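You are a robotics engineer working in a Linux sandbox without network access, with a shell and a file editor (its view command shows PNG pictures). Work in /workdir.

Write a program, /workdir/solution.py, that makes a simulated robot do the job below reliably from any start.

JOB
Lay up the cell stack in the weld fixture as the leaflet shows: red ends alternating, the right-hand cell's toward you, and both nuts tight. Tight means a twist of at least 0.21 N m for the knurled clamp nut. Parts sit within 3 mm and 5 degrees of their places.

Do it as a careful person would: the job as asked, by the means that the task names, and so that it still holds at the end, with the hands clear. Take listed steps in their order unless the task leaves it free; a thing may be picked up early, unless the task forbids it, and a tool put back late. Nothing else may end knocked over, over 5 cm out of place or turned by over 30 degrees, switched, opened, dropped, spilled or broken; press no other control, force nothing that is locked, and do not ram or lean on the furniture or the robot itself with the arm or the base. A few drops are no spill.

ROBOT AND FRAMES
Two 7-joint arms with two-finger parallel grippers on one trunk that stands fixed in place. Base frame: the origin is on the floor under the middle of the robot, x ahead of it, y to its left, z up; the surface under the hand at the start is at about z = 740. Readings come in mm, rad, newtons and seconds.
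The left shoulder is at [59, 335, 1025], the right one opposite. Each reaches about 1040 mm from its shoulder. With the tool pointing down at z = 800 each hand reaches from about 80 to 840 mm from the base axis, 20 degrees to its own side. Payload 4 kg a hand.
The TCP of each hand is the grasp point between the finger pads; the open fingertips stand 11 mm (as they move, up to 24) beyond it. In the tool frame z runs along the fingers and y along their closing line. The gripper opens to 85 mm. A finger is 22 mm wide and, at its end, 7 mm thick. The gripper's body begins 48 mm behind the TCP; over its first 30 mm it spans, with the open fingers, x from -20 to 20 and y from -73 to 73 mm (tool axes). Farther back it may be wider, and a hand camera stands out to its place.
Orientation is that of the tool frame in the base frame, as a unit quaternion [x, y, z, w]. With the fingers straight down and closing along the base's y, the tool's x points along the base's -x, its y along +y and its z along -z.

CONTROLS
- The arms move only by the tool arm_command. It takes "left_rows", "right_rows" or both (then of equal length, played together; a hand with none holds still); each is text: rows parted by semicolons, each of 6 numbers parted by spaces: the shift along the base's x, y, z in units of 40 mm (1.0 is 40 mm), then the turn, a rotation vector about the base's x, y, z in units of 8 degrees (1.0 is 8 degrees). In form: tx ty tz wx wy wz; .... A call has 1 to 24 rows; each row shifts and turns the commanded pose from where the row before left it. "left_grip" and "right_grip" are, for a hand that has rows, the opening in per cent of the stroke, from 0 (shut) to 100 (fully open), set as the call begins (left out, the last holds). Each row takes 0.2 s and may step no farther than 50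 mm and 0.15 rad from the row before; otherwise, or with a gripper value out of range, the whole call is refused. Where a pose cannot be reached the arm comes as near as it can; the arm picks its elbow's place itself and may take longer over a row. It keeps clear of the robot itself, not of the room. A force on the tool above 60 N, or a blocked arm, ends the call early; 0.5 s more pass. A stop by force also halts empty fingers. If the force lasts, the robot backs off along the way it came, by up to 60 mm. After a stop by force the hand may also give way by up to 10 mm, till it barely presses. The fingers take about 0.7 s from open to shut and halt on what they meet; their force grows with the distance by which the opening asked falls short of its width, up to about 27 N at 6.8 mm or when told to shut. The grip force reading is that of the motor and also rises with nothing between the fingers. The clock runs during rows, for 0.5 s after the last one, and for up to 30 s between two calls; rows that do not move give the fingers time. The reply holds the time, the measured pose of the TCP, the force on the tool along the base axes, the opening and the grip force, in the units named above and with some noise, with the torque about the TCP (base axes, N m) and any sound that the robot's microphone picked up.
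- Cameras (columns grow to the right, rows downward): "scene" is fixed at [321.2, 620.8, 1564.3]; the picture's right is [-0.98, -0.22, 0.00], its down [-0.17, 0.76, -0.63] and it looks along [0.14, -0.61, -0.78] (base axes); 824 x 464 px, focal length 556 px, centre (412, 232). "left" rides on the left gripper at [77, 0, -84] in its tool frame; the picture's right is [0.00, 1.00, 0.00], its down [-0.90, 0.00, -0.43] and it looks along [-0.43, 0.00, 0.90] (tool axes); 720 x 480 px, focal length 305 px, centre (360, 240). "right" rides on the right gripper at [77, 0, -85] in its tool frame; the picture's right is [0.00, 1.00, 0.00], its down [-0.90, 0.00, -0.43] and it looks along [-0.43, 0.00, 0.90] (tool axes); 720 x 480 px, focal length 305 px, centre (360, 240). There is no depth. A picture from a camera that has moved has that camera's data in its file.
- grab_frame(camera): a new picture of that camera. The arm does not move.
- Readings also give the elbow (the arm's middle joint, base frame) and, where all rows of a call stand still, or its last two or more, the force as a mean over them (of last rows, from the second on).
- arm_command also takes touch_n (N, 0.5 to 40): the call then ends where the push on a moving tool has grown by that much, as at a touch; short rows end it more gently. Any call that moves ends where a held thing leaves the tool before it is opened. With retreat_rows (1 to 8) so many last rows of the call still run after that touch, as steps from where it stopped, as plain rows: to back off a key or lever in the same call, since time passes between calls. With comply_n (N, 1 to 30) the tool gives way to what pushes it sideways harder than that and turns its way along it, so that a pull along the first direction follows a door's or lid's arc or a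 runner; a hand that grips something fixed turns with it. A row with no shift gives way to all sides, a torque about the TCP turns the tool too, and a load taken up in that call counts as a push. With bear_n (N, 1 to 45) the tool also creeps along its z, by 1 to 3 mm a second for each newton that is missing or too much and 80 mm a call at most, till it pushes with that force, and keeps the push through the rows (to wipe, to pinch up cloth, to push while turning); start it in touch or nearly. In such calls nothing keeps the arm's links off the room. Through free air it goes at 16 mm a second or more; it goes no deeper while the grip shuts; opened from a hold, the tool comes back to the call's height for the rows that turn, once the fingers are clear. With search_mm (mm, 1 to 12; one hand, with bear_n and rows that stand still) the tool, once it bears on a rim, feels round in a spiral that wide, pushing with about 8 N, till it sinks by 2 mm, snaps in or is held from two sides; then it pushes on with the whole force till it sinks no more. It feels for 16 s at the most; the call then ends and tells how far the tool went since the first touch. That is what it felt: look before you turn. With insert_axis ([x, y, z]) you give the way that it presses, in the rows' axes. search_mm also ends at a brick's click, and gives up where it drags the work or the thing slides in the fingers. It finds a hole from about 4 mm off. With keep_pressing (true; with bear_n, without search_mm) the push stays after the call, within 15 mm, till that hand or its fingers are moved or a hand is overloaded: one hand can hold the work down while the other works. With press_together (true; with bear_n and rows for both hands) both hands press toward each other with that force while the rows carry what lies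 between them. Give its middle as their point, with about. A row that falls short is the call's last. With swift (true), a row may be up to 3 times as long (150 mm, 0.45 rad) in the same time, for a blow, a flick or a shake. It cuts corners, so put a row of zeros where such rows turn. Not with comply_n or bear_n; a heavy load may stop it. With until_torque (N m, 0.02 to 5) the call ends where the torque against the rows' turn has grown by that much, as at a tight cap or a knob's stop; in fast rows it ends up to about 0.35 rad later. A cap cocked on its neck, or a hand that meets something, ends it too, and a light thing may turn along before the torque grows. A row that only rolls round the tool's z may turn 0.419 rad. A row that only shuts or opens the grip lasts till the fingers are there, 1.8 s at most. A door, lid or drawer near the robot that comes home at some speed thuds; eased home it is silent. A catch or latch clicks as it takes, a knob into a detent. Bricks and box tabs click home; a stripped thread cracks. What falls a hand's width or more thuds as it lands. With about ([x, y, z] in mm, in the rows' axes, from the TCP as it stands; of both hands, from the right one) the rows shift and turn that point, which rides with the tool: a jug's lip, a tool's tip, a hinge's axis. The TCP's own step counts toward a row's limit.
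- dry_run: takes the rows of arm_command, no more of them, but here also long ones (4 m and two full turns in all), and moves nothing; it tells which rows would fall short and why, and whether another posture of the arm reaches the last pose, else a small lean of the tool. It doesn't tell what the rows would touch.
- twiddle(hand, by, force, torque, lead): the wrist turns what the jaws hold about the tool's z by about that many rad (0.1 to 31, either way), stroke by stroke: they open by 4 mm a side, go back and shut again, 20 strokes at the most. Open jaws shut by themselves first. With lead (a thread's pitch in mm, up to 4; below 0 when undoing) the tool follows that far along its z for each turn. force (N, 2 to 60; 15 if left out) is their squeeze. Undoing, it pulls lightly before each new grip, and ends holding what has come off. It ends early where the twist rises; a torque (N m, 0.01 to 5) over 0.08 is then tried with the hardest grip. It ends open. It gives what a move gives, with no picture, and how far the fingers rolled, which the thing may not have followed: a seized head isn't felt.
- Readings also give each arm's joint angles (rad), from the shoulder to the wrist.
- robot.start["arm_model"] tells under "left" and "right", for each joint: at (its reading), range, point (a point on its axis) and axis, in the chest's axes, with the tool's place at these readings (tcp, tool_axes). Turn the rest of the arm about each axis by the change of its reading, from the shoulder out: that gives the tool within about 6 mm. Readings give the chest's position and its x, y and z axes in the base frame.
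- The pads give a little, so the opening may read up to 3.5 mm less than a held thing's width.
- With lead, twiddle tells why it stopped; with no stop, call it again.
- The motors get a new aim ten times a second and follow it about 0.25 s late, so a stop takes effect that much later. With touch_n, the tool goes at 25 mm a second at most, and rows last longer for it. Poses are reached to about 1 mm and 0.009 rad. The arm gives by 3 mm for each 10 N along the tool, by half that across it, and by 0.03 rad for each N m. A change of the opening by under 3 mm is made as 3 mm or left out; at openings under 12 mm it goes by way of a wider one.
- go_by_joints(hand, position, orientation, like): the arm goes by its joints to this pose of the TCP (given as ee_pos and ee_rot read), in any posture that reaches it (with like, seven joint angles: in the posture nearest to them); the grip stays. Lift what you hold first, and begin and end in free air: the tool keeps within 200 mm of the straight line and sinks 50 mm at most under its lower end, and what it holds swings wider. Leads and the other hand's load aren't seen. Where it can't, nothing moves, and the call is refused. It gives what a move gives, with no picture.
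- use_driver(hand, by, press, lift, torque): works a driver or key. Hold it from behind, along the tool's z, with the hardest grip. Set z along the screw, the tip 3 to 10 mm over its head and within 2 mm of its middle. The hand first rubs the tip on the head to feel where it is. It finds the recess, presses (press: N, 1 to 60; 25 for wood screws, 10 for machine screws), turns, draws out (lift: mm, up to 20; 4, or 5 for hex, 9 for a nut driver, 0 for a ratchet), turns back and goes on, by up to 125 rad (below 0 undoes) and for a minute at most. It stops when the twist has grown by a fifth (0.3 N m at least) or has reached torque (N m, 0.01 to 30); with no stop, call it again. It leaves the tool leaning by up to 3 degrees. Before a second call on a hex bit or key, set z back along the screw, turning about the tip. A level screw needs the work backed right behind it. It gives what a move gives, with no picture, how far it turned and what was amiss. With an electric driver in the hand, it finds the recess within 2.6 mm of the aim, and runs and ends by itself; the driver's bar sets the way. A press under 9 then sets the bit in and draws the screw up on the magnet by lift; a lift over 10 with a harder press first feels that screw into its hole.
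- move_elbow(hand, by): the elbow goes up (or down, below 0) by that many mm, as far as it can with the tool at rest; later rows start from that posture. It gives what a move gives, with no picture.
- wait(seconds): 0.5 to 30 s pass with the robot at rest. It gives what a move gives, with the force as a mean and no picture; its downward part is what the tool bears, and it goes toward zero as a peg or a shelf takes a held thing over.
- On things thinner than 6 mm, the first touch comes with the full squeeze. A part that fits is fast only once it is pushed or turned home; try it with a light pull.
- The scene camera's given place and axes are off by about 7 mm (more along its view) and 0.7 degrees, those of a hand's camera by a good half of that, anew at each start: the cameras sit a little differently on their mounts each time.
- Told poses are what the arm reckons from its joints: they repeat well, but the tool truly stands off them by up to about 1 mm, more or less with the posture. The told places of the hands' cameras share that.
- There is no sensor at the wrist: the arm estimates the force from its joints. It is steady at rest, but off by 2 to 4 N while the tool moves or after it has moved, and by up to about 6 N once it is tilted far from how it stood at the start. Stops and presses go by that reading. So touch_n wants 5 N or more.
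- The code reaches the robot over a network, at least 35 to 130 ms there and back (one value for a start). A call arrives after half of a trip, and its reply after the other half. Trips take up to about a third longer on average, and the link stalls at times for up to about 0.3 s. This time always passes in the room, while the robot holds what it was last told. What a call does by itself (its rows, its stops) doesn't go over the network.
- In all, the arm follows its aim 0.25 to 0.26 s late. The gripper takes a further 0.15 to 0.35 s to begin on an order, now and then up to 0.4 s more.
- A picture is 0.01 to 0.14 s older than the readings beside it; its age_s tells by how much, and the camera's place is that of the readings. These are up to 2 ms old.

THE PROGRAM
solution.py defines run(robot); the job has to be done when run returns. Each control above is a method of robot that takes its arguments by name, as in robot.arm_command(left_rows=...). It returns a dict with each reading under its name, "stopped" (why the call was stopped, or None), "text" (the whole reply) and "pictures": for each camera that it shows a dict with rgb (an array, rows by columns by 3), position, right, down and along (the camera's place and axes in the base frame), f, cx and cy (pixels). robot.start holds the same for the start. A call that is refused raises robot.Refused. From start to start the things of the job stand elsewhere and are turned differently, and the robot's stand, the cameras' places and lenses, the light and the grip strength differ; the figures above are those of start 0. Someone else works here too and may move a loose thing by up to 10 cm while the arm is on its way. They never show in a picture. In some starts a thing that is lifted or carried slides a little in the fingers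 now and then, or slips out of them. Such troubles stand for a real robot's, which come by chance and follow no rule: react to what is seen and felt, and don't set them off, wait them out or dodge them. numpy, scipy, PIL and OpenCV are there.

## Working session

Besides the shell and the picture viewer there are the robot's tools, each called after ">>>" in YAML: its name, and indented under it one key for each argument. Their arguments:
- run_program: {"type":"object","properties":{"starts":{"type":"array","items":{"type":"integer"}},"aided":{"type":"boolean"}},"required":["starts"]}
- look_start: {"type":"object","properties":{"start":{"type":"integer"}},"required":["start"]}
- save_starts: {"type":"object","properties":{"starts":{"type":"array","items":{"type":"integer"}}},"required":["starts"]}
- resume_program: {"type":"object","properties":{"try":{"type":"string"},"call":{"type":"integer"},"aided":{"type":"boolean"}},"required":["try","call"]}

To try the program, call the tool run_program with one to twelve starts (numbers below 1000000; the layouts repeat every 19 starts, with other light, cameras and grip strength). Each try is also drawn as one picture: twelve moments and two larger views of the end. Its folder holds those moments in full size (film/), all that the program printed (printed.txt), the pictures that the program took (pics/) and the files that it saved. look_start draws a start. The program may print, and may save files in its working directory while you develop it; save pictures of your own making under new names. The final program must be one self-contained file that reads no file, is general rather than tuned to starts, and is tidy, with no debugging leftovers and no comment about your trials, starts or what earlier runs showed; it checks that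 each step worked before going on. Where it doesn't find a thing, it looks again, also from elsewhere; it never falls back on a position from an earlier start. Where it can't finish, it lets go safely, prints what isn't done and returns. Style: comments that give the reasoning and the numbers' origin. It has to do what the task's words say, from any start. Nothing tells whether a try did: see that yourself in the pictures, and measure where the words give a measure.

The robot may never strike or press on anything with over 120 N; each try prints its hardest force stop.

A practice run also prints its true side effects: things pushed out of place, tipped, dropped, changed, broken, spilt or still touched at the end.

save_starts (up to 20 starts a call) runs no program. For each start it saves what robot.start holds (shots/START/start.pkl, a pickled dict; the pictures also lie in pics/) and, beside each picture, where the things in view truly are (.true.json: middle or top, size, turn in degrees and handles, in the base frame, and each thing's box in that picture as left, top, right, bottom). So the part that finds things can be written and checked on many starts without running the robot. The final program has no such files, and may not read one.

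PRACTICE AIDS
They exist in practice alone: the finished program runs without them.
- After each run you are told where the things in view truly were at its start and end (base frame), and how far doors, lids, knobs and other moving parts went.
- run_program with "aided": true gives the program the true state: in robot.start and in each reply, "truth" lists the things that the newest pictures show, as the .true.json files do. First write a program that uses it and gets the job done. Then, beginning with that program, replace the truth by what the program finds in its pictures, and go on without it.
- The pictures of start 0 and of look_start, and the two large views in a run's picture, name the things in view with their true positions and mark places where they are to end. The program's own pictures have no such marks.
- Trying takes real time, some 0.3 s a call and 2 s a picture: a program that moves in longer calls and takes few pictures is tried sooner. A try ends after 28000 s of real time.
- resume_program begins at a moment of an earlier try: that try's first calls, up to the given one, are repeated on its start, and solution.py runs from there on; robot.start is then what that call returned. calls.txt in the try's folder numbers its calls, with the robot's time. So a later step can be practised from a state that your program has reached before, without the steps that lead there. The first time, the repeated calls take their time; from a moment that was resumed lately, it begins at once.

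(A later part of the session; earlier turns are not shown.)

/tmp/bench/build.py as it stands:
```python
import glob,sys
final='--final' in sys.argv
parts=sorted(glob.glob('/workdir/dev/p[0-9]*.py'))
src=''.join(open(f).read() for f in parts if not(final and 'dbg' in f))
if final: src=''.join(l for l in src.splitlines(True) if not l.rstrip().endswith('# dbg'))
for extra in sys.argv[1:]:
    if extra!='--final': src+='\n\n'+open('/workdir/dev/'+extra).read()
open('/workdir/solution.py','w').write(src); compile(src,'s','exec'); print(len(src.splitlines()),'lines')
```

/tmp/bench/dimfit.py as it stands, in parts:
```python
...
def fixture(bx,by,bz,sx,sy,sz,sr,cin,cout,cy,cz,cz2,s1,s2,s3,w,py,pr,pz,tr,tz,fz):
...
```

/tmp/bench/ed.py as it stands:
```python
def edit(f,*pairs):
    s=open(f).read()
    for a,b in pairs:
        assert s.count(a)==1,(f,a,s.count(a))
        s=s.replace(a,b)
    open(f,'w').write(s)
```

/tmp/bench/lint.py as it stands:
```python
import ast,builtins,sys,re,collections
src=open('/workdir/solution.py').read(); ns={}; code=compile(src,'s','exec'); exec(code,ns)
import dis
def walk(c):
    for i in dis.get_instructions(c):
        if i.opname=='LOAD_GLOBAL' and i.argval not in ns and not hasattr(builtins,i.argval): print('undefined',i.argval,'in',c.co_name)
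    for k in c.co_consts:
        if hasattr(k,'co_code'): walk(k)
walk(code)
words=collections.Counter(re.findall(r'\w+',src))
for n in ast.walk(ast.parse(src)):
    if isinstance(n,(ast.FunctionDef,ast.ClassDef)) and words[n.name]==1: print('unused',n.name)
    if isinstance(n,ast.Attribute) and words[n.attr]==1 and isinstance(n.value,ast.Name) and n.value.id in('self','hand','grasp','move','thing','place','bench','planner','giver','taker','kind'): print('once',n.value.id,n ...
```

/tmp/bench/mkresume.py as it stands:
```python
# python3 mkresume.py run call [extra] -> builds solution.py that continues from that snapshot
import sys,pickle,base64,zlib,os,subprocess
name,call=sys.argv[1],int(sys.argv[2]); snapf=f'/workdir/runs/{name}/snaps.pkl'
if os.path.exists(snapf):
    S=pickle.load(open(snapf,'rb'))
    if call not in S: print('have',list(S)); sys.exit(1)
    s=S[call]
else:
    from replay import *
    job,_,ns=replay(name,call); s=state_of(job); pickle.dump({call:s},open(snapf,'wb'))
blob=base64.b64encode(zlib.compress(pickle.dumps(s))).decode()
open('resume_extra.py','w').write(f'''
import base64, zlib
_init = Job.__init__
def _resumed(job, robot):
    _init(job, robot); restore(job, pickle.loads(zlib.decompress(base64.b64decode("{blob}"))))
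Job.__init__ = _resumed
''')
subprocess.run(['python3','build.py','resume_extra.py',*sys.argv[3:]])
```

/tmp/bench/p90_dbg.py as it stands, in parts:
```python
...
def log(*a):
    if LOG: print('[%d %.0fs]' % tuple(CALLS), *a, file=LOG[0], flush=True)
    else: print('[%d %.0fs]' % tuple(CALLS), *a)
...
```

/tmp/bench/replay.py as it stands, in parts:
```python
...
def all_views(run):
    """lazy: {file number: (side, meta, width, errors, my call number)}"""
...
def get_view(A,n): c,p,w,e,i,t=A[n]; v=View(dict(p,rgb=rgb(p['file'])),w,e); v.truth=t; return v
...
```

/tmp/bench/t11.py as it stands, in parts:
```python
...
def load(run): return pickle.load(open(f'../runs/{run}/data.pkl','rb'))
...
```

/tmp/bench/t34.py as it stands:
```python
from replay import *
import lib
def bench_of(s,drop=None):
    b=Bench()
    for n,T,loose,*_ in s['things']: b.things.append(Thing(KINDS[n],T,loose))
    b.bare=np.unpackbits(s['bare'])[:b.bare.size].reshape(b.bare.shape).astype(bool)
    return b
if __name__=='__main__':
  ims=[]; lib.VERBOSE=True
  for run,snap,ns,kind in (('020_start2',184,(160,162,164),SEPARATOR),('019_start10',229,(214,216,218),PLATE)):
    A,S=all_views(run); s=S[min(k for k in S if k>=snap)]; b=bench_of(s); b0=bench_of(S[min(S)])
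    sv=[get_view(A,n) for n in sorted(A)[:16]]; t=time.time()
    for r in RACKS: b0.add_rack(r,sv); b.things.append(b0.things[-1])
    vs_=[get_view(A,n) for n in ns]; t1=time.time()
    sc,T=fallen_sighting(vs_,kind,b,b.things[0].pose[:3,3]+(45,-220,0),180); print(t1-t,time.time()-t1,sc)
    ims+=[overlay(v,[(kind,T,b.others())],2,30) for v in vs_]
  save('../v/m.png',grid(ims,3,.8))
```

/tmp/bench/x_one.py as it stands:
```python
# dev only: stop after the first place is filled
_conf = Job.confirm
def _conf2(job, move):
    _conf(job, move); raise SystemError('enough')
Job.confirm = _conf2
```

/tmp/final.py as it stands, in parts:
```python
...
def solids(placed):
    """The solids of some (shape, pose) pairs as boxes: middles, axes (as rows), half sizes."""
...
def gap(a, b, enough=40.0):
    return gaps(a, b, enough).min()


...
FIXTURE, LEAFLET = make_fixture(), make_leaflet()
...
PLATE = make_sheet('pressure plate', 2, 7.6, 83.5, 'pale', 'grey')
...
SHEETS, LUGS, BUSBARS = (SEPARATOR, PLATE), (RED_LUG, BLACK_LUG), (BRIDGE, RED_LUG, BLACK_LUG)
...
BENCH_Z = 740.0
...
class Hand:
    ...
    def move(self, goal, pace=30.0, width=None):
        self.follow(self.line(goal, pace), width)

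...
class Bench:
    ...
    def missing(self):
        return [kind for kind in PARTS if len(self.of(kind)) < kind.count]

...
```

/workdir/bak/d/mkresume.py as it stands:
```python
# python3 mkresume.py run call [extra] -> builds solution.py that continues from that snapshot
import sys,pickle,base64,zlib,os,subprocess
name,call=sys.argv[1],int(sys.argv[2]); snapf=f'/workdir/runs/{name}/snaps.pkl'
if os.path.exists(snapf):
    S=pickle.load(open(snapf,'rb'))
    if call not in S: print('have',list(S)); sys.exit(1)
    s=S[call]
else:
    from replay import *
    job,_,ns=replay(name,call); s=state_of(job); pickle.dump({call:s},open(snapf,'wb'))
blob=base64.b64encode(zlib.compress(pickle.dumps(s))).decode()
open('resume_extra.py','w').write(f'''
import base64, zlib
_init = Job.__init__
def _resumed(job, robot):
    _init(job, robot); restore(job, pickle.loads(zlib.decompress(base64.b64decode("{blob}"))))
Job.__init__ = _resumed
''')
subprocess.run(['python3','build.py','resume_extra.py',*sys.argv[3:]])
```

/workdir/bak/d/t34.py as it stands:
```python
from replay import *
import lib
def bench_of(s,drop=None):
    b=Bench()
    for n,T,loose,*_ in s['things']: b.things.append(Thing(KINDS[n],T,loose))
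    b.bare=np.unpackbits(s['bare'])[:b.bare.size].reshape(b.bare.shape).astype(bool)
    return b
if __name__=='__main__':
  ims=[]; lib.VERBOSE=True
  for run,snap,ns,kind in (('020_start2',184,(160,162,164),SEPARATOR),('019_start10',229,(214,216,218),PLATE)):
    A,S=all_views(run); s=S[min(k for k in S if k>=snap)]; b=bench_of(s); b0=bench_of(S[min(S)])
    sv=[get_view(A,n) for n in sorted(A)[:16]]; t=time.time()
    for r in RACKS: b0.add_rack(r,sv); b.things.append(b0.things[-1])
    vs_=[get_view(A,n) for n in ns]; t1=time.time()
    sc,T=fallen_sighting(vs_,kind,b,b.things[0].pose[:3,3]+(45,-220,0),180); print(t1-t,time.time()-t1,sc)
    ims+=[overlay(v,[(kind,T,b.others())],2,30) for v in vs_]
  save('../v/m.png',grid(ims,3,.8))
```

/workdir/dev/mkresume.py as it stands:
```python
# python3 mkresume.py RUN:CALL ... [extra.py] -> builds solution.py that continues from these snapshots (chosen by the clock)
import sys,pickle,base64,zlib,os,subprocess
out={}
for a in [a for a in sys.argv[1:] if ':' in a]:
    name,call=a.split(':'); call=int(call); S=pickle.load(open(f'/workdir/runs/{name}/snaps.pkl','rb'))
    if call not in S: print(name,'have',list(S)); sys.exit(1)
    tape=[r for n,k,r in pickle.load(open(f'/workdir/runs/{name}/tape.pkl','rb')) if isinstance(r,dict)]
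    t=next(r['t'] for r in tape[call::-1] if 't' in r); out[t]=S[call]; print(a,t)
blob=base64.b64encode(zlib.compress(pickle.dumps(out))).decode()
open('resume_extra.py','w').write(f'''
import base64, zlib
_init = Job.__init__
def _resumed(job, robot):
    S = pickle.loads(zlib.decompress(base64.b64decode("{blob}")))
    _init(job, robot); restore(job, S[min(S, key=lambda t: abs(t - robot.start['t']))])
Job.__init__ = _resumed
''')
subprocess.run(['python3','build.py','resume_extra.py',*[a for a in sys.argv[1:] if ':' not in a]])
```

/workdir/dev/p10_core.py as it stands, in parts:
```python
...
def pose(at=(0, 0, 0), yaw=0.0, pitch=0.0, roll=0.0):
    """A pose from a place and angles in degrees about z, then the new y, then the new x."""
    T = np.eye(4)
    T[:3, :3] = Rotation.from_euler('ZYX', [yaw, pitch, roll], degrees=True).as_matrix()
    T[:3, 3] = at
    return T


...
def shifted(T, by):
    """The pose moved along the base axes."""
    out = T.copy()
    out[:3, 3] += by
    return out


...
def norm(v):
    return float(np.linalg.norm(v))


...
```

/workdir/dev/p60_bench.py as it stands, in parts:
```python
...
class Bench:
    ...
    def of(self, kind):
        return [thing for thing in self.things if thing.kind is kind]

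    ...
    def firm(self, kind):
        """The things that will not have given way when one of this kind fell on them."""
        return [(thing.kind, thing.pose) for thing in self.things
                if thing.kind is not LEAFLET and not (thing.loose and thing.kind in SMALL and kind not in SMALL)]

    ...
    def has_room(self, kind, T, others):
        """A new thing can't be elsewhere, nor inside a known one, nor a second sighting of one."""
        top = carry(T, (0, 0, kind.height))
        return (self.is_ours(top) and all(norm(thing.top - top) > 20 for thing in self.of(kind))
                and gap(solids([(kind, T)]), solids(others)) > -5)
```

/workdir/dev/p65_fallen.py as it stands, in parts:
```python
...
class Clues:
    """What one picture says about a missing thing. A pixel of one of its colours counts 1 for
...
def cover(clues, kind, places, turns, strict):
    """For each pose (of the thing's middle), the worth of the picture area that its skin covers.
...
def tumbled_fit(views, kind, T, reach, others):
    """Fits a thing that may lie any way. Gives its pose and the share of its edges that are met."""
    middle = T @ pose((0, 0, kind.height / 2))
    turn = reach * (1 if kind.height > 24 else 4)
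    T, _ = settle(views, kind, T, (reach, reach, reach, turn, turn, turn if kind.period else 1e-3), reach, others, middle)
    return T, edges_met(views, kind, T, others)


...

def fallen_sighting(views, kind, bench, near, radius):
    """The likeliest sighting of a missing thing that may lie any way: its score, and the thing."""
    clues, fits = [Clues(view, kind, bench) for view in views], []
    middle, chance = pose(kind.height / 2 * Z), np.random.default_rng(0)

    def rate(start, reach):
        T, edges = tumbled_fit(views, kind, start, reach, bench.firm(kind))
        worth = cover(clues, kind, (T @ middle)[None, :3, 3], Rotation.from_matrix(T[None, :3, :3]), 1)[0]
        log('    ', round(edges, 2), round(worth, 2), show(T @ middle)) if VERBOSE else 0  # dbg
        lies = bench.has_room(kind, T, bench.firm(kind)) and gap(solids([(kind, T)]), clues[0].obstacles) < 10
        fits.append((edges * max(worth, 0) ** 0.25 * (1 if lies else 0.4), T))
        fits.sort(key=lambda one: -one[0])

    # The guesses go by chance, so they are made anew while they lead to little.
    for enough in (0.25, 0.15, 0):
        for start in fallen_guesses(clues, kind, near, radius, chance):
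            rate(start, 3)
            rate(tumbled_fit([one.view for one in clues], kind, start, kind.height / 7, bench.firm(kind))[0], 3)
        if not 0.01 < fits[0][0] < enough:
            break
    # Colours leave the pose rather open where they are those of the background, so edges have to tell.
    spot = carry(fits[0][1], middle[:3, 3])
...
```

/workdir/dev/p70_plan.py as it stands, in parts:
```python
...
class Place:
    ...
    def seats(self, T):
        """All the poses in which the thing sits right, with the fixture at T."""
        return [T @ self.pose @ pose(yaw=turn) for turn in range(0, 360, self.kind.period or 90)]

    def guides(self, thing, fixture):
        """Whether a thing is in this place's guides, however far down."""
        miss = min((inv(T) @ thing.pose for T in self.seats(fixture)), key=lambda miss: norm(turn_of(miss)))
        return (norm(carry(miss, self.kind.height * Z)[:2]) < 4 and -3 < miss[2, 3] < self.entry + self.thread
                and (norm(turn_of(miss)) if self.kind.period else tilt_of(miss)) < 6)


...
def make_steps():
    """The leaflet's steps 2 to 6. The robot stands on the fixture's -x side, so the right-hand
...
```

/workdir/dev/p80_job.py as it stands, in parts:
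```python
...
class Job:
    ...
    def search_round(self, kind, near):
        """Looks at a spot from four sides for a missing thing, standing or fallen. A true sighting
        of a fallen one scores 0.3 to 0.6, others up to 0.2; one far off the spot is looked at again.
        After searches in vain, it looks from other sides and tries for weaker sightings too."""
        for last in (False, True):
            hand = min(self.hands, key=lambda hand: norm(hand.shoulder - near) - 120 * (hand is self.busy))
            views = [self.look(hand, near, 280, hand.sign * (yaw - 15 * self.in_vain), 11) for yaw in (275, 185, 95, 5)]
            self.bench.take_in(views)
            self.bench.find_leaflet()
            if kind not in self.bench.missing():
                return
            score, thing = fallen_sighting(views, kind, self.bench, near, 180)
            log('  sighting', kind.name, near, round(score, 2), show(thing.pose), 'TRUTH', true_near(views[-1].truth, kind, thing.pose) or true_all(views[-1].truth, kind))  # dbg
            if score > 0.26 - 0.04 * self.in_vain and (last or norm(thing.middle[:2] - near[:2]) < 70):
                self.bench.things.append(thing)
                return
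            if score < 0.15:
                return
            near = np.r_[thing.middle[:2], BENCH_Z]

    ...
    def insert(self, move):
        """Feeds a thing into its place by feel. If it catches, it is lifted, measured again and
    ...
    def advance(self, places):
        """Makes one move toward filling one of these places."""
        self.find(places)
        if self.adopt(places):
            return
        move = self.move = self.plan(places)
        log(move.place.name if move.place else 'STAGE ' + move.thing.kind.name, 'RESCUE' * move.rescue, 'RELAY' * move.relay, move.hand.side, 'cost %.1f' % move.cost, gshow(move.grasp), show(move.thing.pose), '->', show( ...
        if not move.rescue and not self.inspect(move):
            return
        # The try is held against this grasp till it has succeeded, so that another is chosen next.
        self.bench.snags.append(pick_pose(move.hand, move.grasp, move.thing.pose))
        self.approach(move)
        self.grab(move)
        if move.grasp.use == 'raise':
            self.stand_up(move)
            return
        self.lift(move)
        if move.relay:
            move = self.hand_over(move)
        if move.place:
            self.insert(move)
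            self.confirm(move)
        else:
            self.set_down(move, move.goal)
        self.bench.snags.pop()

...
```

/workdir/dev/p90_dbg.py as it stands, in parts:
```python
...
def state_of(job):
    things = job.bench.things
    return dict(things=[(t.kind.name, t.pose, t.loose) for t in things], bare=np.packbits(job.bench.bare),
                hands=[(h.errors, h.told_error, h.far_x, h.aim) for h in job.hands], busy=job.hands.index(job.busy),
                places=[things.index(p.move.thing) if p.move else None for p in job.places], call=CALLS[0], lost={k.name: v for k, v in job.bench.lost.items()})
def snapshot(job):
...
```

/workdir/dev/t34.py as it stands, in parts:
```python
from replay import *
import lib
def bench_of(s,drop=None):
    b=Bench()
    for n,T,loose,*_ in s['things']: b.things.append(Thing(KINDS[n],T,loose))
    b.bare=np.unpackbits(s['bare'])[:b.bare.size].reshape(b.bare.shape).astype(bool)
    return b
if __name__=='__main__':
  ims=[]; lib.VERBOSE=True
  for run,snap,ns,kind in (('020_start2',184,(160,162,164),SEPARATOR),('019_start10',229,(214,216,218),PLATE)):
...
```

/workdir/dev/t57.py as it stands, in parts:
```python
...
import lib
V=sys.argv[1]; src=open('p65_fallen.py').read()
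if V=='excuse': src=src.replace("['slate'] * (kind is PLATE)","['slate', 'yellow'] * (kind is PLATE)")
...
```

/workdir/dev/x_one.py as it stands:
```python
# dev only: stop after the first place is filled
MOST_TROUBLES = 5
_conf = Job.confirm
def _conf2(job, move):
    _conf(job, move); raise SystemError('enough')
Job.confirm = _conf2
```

View /workdir/runs/047_start230/film.png

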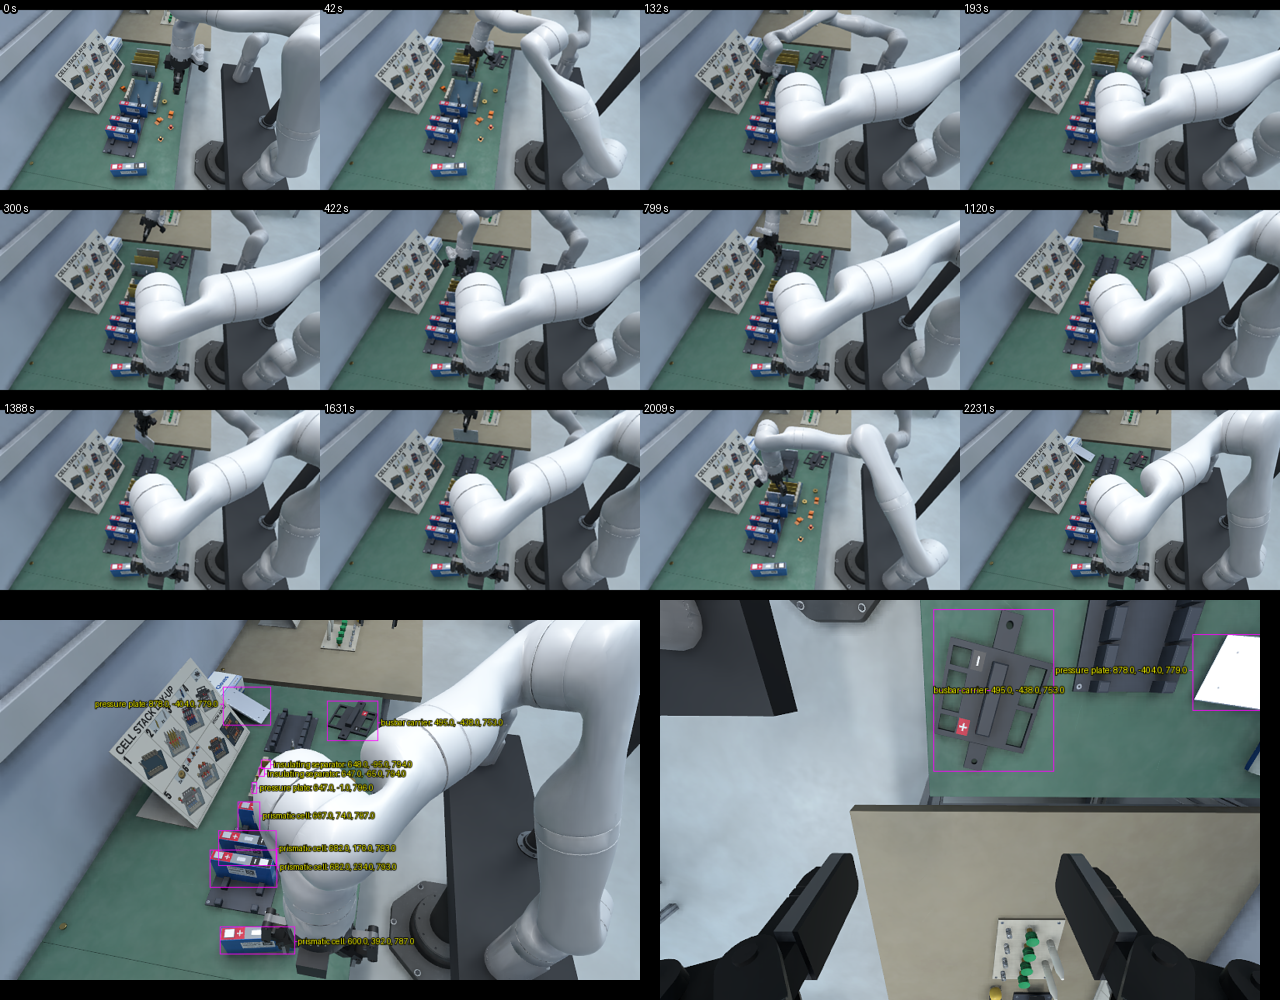

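```bash
cd /workdir/dev; cat t64.py; cat tb.sh; sed -n '/^def all_views/,$p' replay.py
```

```text
# finder bench: python3 t64.py make | python3 t64.py part nparts [kind]
from t45 import *
if sys.argv[1]=='make':
    C=[]
    for run in sorted(os.listdir('../runs')):
        if not re.match('0(2[3-9]|3)',run) or not os.path.exists(f'../runs/{run}/snaps.pkl'): continue
        seen=collections.Counter()
        try: cs=list(cases(run))
        except Exception as e: print(run,e); continue
        for A,S,c,kind,near,old in cs:
            if not any(k<=c for k in S): continue
            ns=[n for n in sorted(A) if A[n][4]<=c][-4:]; tr=A[ns[-1]][5]
            if not tr or len(ns)<4: continue
            tr={(t['name'],tuple(t['centre'])):t for n in ns for t in (A[n][5]['things'] if isinstance(A[n][5],dict) else A[n][5]) if kind.name in t['name']}.values()
            s=dict(S[max(k for k in S if k<=c)]); b=bench_of(s)
            keep=[o for o,t in zip(s['things'],b.things) if not(t.kind is kind and (not true_near(list(tr),kind,t.pose) or t.fallen and norm(t.middle[:2]-near[:2])<150))]
            s=dict(things=keep,bare=s['bare']); b=bench_of(s)
            un=[t for t in tr if all(norm(o.middle-t['centre'])>12 for o in b.of(kind)) and norm(np.array(t['centre'][:2])-near[:2])<120 and t['centre'][2]>700]
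            key=(kind.name,tuple(np.round(np.array(un[0]['centre'])/15)) if un else None); seen[key]+=1
            if seen[key]<=(2 if un else 1): C.append(dict(run=run,c=c,kind=kind.name,near=near,old=old,A={n:A[n] for n in ns},s=s,un=un))
    pickle.dump(C,open('cases.pkl','wb')); print(len(C),collections.Counter((c['kind'],bool(c['un'])) for c in C))
else:
    C=[c for c in pickle.load(open('cases.pkl','rb')) if len(sys.argv)<4 or any(k in '%s %s:%d'%(c['kind'],c['run'],c['c']) for k in sys.argv[3:])]
    for c in C[int(sys.argv[1])::int(sys.argv[2])]:
        kind=KINDS[c['kind']]; vs_=[get_view(c['A'],n) for n in c['A']]; b=bench_of(c['s']); t0=time.time(); b.take_in(vs_); b.find_leaflet()
        if kind not in b.missing(): print(kind.name,'standing',c['run'],c['c']); continue
        sc,th=fallen_sighting(vs_,kind,b,c['near'],180); t=true_near(c['un'],kind,th.pose); tl=tilt_of(th.pose)
        ok=t and norm(t[0])<(5.5 if kind is not CARRIER else 12) and min(abs(t[1]-tl),abs(180-t[1]-tl))<6
        print('%-9s %-3s %s:%d old %s new %.2f %s %.0fs'%(kind.name[:9],'OK' if ok else 'BAD' if c['un'] else 'neg',c['run'],c['c'],c['old'],sc,'' if ok or not c['un'] else (np.round(th.middle),round(tl),c['un'][0]['centre'],c['un'][0]['tilt']),time.time()-t0),flush=True)
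#!/bin/bash
python3 t64.py 0 2 "$@" 2>&1 | grep -v "Warn\|def show\|  new cl\|FORGET\|^\[0" > /tmp/o0 &  python3 t64.py 1 2 "$@" 2>&1 | grep -v "Warn\|def show\|  new cl\|FORGET\|^\[0" > /tmp/o1; wait; sort /tmp/o0 /tmp/o1
def all_views(run):
    """lazy: {file number: (side, meta, width, errors, my call number)}"""
    tape=pickle.load(open(f'{HERE}/../runs/{run}/tape.pkl','rb')); S=pickle.load(open(f'{HERE}/../runs/{run}/snaps.pkl','rb'))
    s=S[max(S)]; err=dict(zip(('right','left'),[h[0] for h in s['hands']])); fs=files(run); out={}; k=0; w={'left':85,'right':85}
    n=sum(1 for t in tape[1:] if isinstance(t[2],dict) and t[2].get('pictures')); k=len(fs)-n
    for i,(name,kw,r) in enumerate(tape):
        if not isinstance(r,dict): continue
        for c in w: w[c]=r.get(c+'_width',w[c])
        if i and r.get('pictures'):
            for c,p in r['pictures'].items():
                if c!='scene': out[int(os.path.basename(fs[k]).split('_')[0])]=(c,dict(p,file=fs[k]),w[c],err[c],i,r.get('truth'))
                k+=1
    return out,S
def get_view(A,n): c,p,w,e,i,t=A[n]; v=View(dict(p,rgb=rgb(p['file'])),w,e); v.truth=t; return v
def things_of(s): return [(KINDS[n],T) for n,T,*_ in s['things']]
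def triangulate(views,pixels):
    M=np.zeros((3,3)); b=np.zeros(3)
    for v,p in zip(views,pixels):
        d=unit(v.camera[:3,:3]@np.r_[(np.array(p)-v.centre)/v.f,1]); P=np.eye(3)-np.outer(d,d); M+=P; b+=P@v.camera[:3,3]
    return np.linalg.solve(M,b)
def ortho(v,T,z,xr,yr,s=4):
    """top view of the plane z in frame T; x up, y left"""
    xs=np.arange(xr[1],xr[0],-1/s); ys=np.arange(yr[1],yr[0],-1/s); P=np.stack(np.meshgrid(xs,ys,[z],indexing='ij'),-1)[:,:,0]
    im=np.clip(v.sample(v.project(carry(T,P))),0,255).astype(np.uint8).copy()
    for x in range(int(xr[0])//20*20+20,int(xr[1]),20): r=int((xr[1]-x)*s); cv2.line(im,(0,r),(8,r),(255,255,0)); cv2.putText(im,str(x),(10,r+4),0,.4,(255,255,0))
    for y in range(int(yr[0])//20*20+20,int(yr[1]),20): c=int((yr[1]-y)*s); cv2.line(im,(c,0),(c,8),(255,255,0)); cv2.putText(im,str(y),(c-10,20),0,.4,(255,255,0))
    return im
```

```bash
cd /workdir/dev; cat > /tmp/e.py <<'E'
from ed import edit
edit('p60_bench.py', ('''        """A new thing can't be elsewhere, nor inside a known one, nor a second sighting of one."""''',
'''        """A new thing can't be elsewhere, nor inside a known one, nor a second sighting of one. The
        combs count as solid, so a sheet in its slot is 5 mm inside them."""'''),
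("solids(others)) > -5)", "solids(others)) > -5 - 4 * (kind in SHEETS))"))
edit('p65_fallen.py', ('''def fallen_sighting(views, kind, bench, near, radius):
    """The likeliest sighting of a missing thing that may lie any way: its score, and the thing."""''',
'''def fallen_sighting(views, kind, bench, near, radius, seats=()):
    """The likeliest sighting of a missing thing that may lie any way, or have dropped right into
    one of some seats: its score, and the thing."""'''),
('''    # The guesses go by chance''', '''    for seat in seats:
        rate(seat, 3)
    log('  seats', np.round([score for score, _ in fits], 2)) if fits else 0  # dbg
    # The guesses go by chance'''))
edit('p80_job.py', ("""            score, thing = fallen_sighting(views, kind, self.bench, near, 180)
""", """            seats = [place.seats(shifted(self.fixture.pose, place.thread * Z))[0]
                     for place in self.places if place.kind is kind and not place.move]
            score, thing = fallen_sighting(views, kind, self.bench, near, 180, seats)
"""))
E
PYTHONPATH=. python3 /tmp/e.py; python3 build.py; cat > t88.py <<'E'
# scores at the seats: positives of 047_start230, negatives from the bench cases
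from t45 import *
import lib
def seat_scores(vs_,kind,b):
    clues=[Clues(v,kind,b) for v in vs_]; fx=b.of(FIXTURE)[0].pose; out=[]; middle=pose(kind.height/2*Z)
    for p in [p for s in make_steps() for p in s if p.kind is kind]:
        S=p.seats(shifted(fx,p.thread*Z))[0]
        if any(norm(t.pose[:2,3]-S[:2,3])<5 for t in b.of(kind)): continue
        T,edges=tumbled_fit(vs_,kind,S,3,b.firm(kind))
        worth=cover(clues,kind,(T@middle)[None,:3,3],Rotation.from_matrix(T[None,:3,:3]),1)[0]
        lies=b.has_room(kind,T,b.firm(kind)) and gap(solids([(kind,T)]),clues[0].obstacles)<10
        out.append('%.2f(e%.2f w%.2f %s)'%(edges*max(worth,0)**0.25*(1 if lies else .4),edges,worth,'L' if lies else '-'))
    return out
if sys.argv[1]=='pos':
    A,S=all_views('047_start230')
    for c in (209,242,251,260,279,309,328):
        ns=[n for n in sorted(A) if A[n][4]<=c][-4:]; b=bench_of(S[max(k for k in S if k<=c)]); vs_=[get_view(A,n) for n in ns]
        print(c,len(b.of(PLATE)),seat_scores(vs_,PLATE,b),flush=True)
else:
    for c in pickle.load(open('cases.pkl','rb')):
        kind=KINDS[c['kind']]
        try: vs_=[get_view(c['A'],n) for n in c['A']]
        except Exception: continue
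        b=bench_of(c['s']); o=seat_scores(vs_,kind,b)
        print(kind.name[:9],c['run'],c['c'],max(o,default=''),flush=True)
E
python3 t88.py pos 2>&1 | grep -v "Warn\|def show" & python3 t88.py neg 2>&1 | grep -v "Warn\|def show" > /tmp/neg; wait; wc -l /tmp/neg; awk '{print $(NF-2),$0}' /tmp/neg | sort -r | head -14 | cut -d' ' -f2-
```

```text
2726 lines
209 1 ['0.34(e0.57 w0.12 L)', '0.00(e0.11 w-0.07 L)']
242 1 ['0.36(e0.59 w0.13 L)', '0.00(e0.11 w-0.09 L)']
251 1 ['0.33(e0.57 w0.11 L)', '0.00(e0.14 w-0.07 L)']
260 1 ['0.35(e0.59 w0.13 L)', '0.00(e0.15 w-0.05 L)']
279 1 ['0.34(e0.60 w0.10 L)', '0.00(e0.14 w-0.05 L)']
309 1 ['0.34(e0.56 w0.13 L)', '0.00(e0.11 w-0.07 L)']
328 1 ['0.36(e0.63 w0.11 L)', '0.00(e0.12 w-0.05 L)']
Still running in the background as job /tmp/bash_jobs.1000/50f880a069b8 (pid 9627).
```

```bash
ps aux | grep t88 | head -3 | cut -c1-150; wc -l /tmp/neg; top -bn1 | head -12 | tail -7
```

```text
agent     9659  0.0  0.0   4320  2644 ?        S    09:48   0:00 grep t88
184 /tmp/neg

  PID USER      PR  NI    VIRT    RES    SHR S  %CPU  %MEM     TIME+ COMMAND
 9635 agent     20   0  608332 218344  50556 R  93.4   5.4   9:50.36 python3.13
  440 root      20   0   43636  25744   5104 S   4.9   0.6  15:06.38 python3.13
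    1 root      10 -10   69536  15852   9888 S   0.0   0.4   6:41.15 process_a+
    2 root      20   0       0      0      0 S   0.0   0.0   0:00.03 kthreadd
    3 root      20   0       0      0      0 S   0.0   0.0   0:00.00 pool_work+
```

```bash
kill -- -$(cat /tmp/bash_jobs.1000/50f880a069b8/pid); awk '{print $(NF-2),$0}' /tmp/neg | grep "(e" | sort -r | head -12 | cut -d' ' -f2-; cut -c1-9 /tmp/neg | sort | uniq -c
```

```text
bridge bu 030_start47 574 0.57(e0.71 w0.40 L)
bridge bu 034_start48 65 0.51(e0.65 w0.39 L)
red pole  034_start48 482 0.41(e0.68 w0.13 L)
cell 030_start44 416 0.36(e0.63 w0.10 L)
cell 030_start44 425 0.35(e0.62 w0.10 L)
black pol 034_start48 190 0.32(e0.53 w0.13 L)
bridge bu 034_start48 45 0.19(e0.29 w0.17 L)
bridge bu 034_start48 24 0.16(e0.32 w0.06 L)
pressure  036_start54 362 0.16(e0.28 w0.10 L)
black pol 034_start48 241 0.14(e0.31 w0.04 L)
pressure  028_start116 241 0.14(e0.25 w0.09 L)
pressure  028_start116 310 0.13(e0.24 w0.09 L)
     12 black pol
     12 bridge bu
      2 busbar ca
     11 cell 023_
      2 cell 024_
      2 cell 029_
     31 cell 030_
      1 cell 031_
     18 cell 033_
      4 cell 035_
      9 cell 036_
     10 clamp nut
     26 pressure 
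      6 red pole 
     39 separator
```

```bash
cd /workdir/dev; timeout 100 python3 - <<'E' 2>&1 | grep -v "Warn\|def show"
from t45 import *
for c in pickle.load(open('cases.pkl','rb')):
    if (c['run'],c['c']) in (('030_start47',574),('034_start48',65),('034_start48',482),('030_start44',416),('030_start44',425),('034_start48',190)):
        b=bench_of(c['s']); fx=b.of(FIXTURE)[0].pose
        tr=c['A'][max(c['A'])][5]; tr=tr['things'] if isinstance(tr,dict) else tr
        print(c['kind'],c['run'],c['c'],'old',c['old'],'true rel. fixture',[(np.round(np.array(t['centre'])-fx[:3,3]).tolist(),t['yaw'],t['tilt']) for t in c['un']], 'known',[np.round(t.middle-fx[:3,3]).tolist() for t in b.of(KINDS[c['kind']])])
E
```

```text
cell 030_start44 416 old 0.44 true rel. fixture [([1.0, -17.0, 61.0], -90.0, 0)] known [[0.0, 15.0, 60.0], [-0.0, -46.0, 58.0], [0.0, 46.0, 58.0]]
cell 030_start44 425 old 0.43 true rel. fixture [([1.0, -17.0, 61.0], -90.0, 0)] known [[0.0, 15.0, 60.0], [-0.0, -46.0, 58.0], [0.0, 46.0, 58.0]]
bridge busbar 030_start47 574 old 0.51 true rel. fixture [([54.0, 31.0, 119.0], 90.0, 0)] known [[-201.0, 19.0, 10.0], [-171.0, 354.0, 10.0]]
bridge busbar 034_start48 65 old 0.54 true rel. fixture [([51.0, 27.0, 124.0], 90.0, 0)] known [[-91.0, 296.0, 9.0], [-138.0, 397.0, 8.0]]
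black pole lug 034_start48 190 old 0.13 true rel. fixture [([-52.0, 49.0, 125.0], 80.0, 0)] known []
red pole lug 034_start48 482 old 0.39 true rel. fixture [([-55.0, -45.0, 120.0], -90.0, 0)] known []
```

```bash
cd /workdir/dev; python3 mkresume.py 047_start230:199 x_one.py
```

```text
2743 lines
047_start230:199 414.5
```

>>> resume_program:
  try: "047_start230"
  call: 199

```text
start 230: the program ran to its end; ended at 847 s after 155 calls; force stops 0; side effects: none; picture: runs/048_start230/film.png
truly, at the start (base frame, mm): prismatic cell middle [600.0, 392.0, 787.0], turned -77.0 degrees; prismatic cell middle [682.0, 234.0, 793.0], turned -90.0 degrees; prismatic cell middle [682.0, 176.0, 793.0], turned -90.0 degrees; prismatic cell middle [667.0, 74.0, 787.0], turned -90.0 degrees; pressure plate middle [692.0, -245.0, 788.0], turned -90.0 degrees; pressure plate middle [692.0, -405.0, 788.0], turned -90.0 degrees; insulating separator middle [692.0, -283.0, 786.0], turned -90.0 degrees; insulating separator middle [692.0, -326.0, 786.0], turned -90.0 degrees; insulating separator middle [692.0, -363.0, 786.0], turned -90.0 degrees; busbar carrier middle [495.0, -438.0, 753.0], turned -102.0 degrees; bridge busbar middle [524.0, 96.0, 750.0], turned -120.0 degrees; bridge busbar middle [466.0, 41.0, 750.0], turned 85.0 degrees; bridge busbar middle [786.0, -96.0, 750.0], turned 145.0 degrees; black pole lug middle [497.0, 201.0, 751.0], turned -24.0 degrees; red pole lug middle [455.0, 125.0, 751.0], turned -40.0 degrees; knurled clamp nut middle [515.0, -36.0, 748.0], turned -140.0 degrees
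truly, at the end (base frame, mm): prismatic cell middle [600.0, 392.0, 787.0], turned -77.0 degrees; prismatic cell middle [682.0, 234.0, 793.0], turned -90.0 degrees; prismatic cell middle [682.0, 176.0, 793.0], turned -90.0 degrees; prismatic cell middle [667.0, 74.0, 787.0], turned -90.0 degrees; pressure plate middle [647.0, -1.0, 796.0], turned -90.0 degrees; pressure plate middle [618.0, -463.0, 750.0], turned 156.0 degrees; insulating separator middle [647.0, -65.0, 794.0], turned -90.0 degrees; insulating separator middle [648.0, -95.0, 794.0], turned -90.0 degrees; insulating separator middle [647.0, -34.0, 794.0], turned -90.0 degrees; busbar carrier middle [493.0, -437.0, 753.0], turned -103.0 degrees; bridge busbar middle [524.0, 96.0, 750.0], turned -120.0 degrees; bridge busbar middle [466.0, 41.0, 750.0], turned 85.0 degrees; black pole lug middle [497.0, 201.0, 751.0], turned -24.0 degrees; red pole lug middle [455.0, 125.0, 751.0], turned -40.0 degrees; knurled clamp nut middle [515.0, -36.0, 748.0], turned -140.0 degrees; leaflet middle [947.0, -101.0, 873.0], turned -93.0 degrees
Trouble: the right arm fell short of its aim
Trouble: the right arm fell short of its aim
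Trouble: the right arm fell short of its aim
Trouble: the right arm fell short of its aim
CRASH
```

```bash
cd /workdir/dev; grep -v "TRUTH gauge\|  held\|  new \|snap" ../runs/048_start230/log.txt | cut -c1-225 | head -60
```

```text
[1 0s] left plate   right cost 8.3 place side [ 0  0 84  0  0  0] w 8 depth 11.5 lean 18 (691.79 -404.79 744.47 | -0.19 0.08 -0.09) -> (646.28 -1.10 754.00 | 0.00 0.00 -0.01)
[4 427s]   inspect True (-0.16 0.15 -0.05 | -0.01 0.01 0.11)
[7 431s]   hover [0.57 0.53] 1.0 (0.29 -0.06 0.00 | 0.13 -0.05 0.05) (691.92 -404.70 744.42 | -0.07 0.04 0.06)
[10 436s]   gripped 7.9 31.9 [ 0.8 -0.9  0.8] (-0.50 0.52 -0.04 | 0.03 0.13 -0.16)
[15 445s]   in hand (-0.07 -0.02 0.35 | -0.01 -0.07 0.04) w 7.9
[16 446s]   SHORT right [640.12  -1.08 912.29  -0.01 -17.79  -0.06] (-14.91 0.91 -18.16 | -0.59 -2.35 0.74) [ 12.89  51.91 -48.7   65.09  55.12  67.09 116.83]
[16 446s] TROUBLE the right arm fell short of its aim
[17 448s]   SHORT right [648.76  -0.18 991.27   0.57 -20.15  -0.7 ] (17.78 -0.15 20.58 | 0.49 2.54 -0.53) [ 13.81  50.71 -49.9   60.1   51.62  73.68 121.12]
[21 454s]   in hand (-0.35 0.00 0.20 | -0.00 0.06 0.01) w 7.9
[23 459s]   set down (1.72 -0.09 -0.18 | -0.10 -0.71 0.19) [ 1.  -0.9  3.6]
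[26 462s] left plate   right cost 11.5 place side [  0   0  84   0   0 180] w 8 depth 11.5 lean -12 (691.92 -404.70 744.42 | -0.07 0.04 0.06) -> (646.28 -1.10 754.00 | 0.00 0.00 -0.01)
[30 480s]   inspect True (1.42 0.06 -0.13 | -0.33 -0.01 0.27)
[33 484s]   hover [0.6 0.5] 1.0 (-0.20 0.00 0.06 | 0.00 0.05 0.06) (693.14 -404.64 744.35 | -0.39 0.08 0.39)
[36 488s]   gripped 7.9 31.4 [-0.3 -1.2  0.7] (0.30 0.83 -0.46 | 0.21 0.25 0.22)
[41 497s]   in hand (-2.18 0.12 -7.75 | 0.00 -5.41 -0.09) w 7.9
[42 499s]   SHORT right [ 637.34   -0.99  919.51    0.02  -17.66 -179.92] (2.80 -3.59 -13.58 | 0.29 0.75 0.36) [ 29.39  43.72 -10.77  66.12  21.49  57.12 -46.12]
[42 499s] TROUBLE the right arm fell short of its aim
[43 501s]   SHORT right [ 635.89    2.6   996.46    0.31  -18.42 -180.23] (-4.74 3.61 17.12 | -0.45 -0.70 -0.07) [ 29.11  42.   -11.17  60.39  20.    64.92 -43.32]
[47 508s]   in hand (0.52 0.09 -0.20 | -0.00 -0.07 -0.06) w 7.9
[49 512s]   set down (0.24 0.35 -3.73 | 0.16 -0.07 0.23) [ 0.  -0.9 -3.2]
[52 515s] left plate   right cost 15.2 place side [  0   0  84   0   0 180] w 8 depth 11.5 lean 12 (693.14 -404.64 744.35 | -0.39 0.08 0.39) -> (646.28 -1.10 754.00 | 0.00 0.00 179.99)
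[55 527s]   inspect True (-4.89 -0.47 -0.09 | 0.13 0.08 0.19)
[58 531s]   hover [0.55 0.52] 1.0 (0.12 0.04 0.10 | 0.11 0.07 -0.02) (688.37 -405.09 744.36 | -0.15 0.23 0.56)
[61 536s]   gripped 7.9 31.6 [ 0.3 -0.8  1.3] (0.65 -0.20 -1.08 | 0.33 0.17 0.05)
[67 549s]   in hand (-0.46 -0.00 0.50 | 0.00 0.03 0.00) w 7.9
[68 551s]   SHORT right [641.57  -1.09 912.39  -0.01 -11.86  -0.02] (-12.62 0.26 -18.94 | -0.81 -2.03 0.08) [ 17.88  51.28 -35.52  56.49  37.82  69.61 129.72]
[68 551s] TROUBLE the right arm fell short of its aim
[69 552s]   SHORT right [650.02  -0.83 991.04   0.8  -13.89   0.  ] (14.67 -1.42 21.40 | 0.75 2.31 -0.41) [ 18.79  50.59 -36.33  50.99  35.81  77.18 132.7 ]
[74 562s]   in hand (-0.53 -0.01 0.47 | -0.01 0.08 0.01) w 7.9
[76 567s]   set down (-0.58 -0.01 -0.73 | 0.09 0.34 -0.07) [ 0.8 -0.2  4.3]
[79 570s] left plate   right cost 16.3 place side [ 0  0 84  0  0  0] w 8 depth 19.5 lean 42 (688.37 -405.09 744.36 | -0.15 0.23 0.56) -> (646.28 -1.10 754.00 | 0.00 0.00 -0.01)
[83 586s]   inspect True (-0.38 0.37 -0.01 | -0.04 -0.10 -0.03)
[86 591s]   hover [0.67 0.49] 1.0 (0.07 0.02 0.18 | 0.06 -0.12 0.04) (688.06 -404.70 744.54 | -0.13 0.00 0.57)
[89 596s]   gripped 7.9 31.4 [ 0.2 -1.6  0.5] (0.20 0.29 0.78 | -0.09 -0.20 0.16)
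[94 606s]   in hand (-0.00 0.00 0.14 | -0.00 -0.01 0.01) w 7.9
[95 607s]   SHORT right [632.61  -1.1  902.5   -0.01 -42.19  -0.02] (-21.42 0.52 -9.28 | -0.25 -2.84 0.69) [ 34.61  38.9  -11.69  93.91  77.18  35.92  76.2 ]
[95 607s] TROUBLE the right arm fell short of its aim
[96 609s]   SHORT right [642.25  -0.59 981.71   0.23 -45.03  -0.62] (24.99 -0.95 11.41 | 0.46 3.09 -0.67) [ 31.28  35.98 -17.07  90.58  66.81  40.68  89.32]
[100 623s]    !! arm_command stopped in row 7 (right hand): the held thing left the tool; the commanded pose is now the measured one ['heard: thud']
[108 639s]   seats [0. 0.]
[108 639s]   sighting pressure plate [ 685.4  -396.22  740.  ] 0.43 (603.29 -502.80 747.37 | -88.89 4.17 -19.56) TRUTH []
[117 689s]   seats [0.17 0.  ]
[117 689s]   sighting pressure plate [ 617.32 -463.49  740.  ] 0.42 (603.62 -502.64 748.08 | -89.32 3.83 -19.58) TRUTH []
[150 806s]   seats [0.35 0.  ]
[150 806s]   sighting pressure plate [606.  16. 740.] 0.35 (645.65 -1.09 752.76 | -0.20 0.35 -0.11) TRUTH []
[150 806s] ADOPT left plate (645.65 -1.09 752.76 | -0.20 0.35 -0.11)
[155 847s]   seated [0.65 0.66] 0.65 (-0.67 0.46 -1.77 | 0.24 0.22 -0.02) [0.65 0.62 0.57 0.38 0.18 0.22 0.23 0.22]
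[155 847s] Traceback (most recent call last):
  File "solution.py", line 2637, in run
    Job(robot).do()  # dbg
    ~~~~~~~~~~~~~^^
  File "solution.py", line 2624, in do
    self.work(step)
    ~~~~~~~~~^^^^^^
  File "solution.py", line 2607, in work
    self.advance(places)
    ~~~~~~~~~~~~^^^^^^^^
  File "solution.py", line 2555, in advance
    if self.adopt(places):
       ~~~~~~~~~~^^^^^^^^
```

```bash
cd /workdir/dev; grep -n "lost" p90_dbg.py | cut -c1-220; cat > /tmp/e.py <<'E'
from ed import edit
edit('p70_plan.py', ("and -3 < miss[2, 3] < self.entry", "and -4 < miss[2, 3] < self.entry"))
edit('p80_job.py', ("""        if move.place:
            self.insert(move)
""", """        if move.place:
            # If another of its kind is missing, that may be what is in the way; so it is looked for there next.
            if move.thing.kind in self.bench.missing():
                self.bench.lost[move.thing.kind].append(np.r_[move.goal[:2, 3], BENCH_Z])
            self.insert(move)
"""))
E
PYTHONPATH=. python3 /tmp/e.py; sed -i 's/{k.name: v for k, v in job.bench.lost.items()}/{k.name: list(v) for k, v in job.bench.lost.items()}/; s/{k.name: v for k, v in b.lost.items()}/{k.name: list(v) for k, v in b.lost.items()}/' p90_dbg.py; grep -n "lost" p90_dbg.py | cut -c1-220;  python3 build.py; python3 lint.py; mkdir -p ../bak/m; cp p*.py ../bak/m/; python3 -c "print([(s,s%19) for s in (247,250,255,261,264,268)])"
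```

```text
62:                places=[things.index(p.move.thing) if p.move else None for p in job.places], call=CALLS[0], lost={k.name: v for k, v in job.bench.lost.items()})
81:    job.bench.lost.update({kinds[k]: v if isinstance(v, list) else [v] for k, v in s.get('lost', {}).items() if len(v)})
62:                places=[things.index(p.move.thing) if p.move else None for p in job.places], call=CALLS[0], lost={k.name: list(v) for k, v in job.bench.lost.items()})
81:    job.bench.lost.update({kinds[k]: v if isinstance(v, list) else [v] for k, v in s.get('lost', {}).items() if len(v)})
2729 lines
unused run
unused restore
unused __getattr__
[(247, 0), (250, 3), (255, 8), (261, 14), (264, 17), (268, 2)]
```

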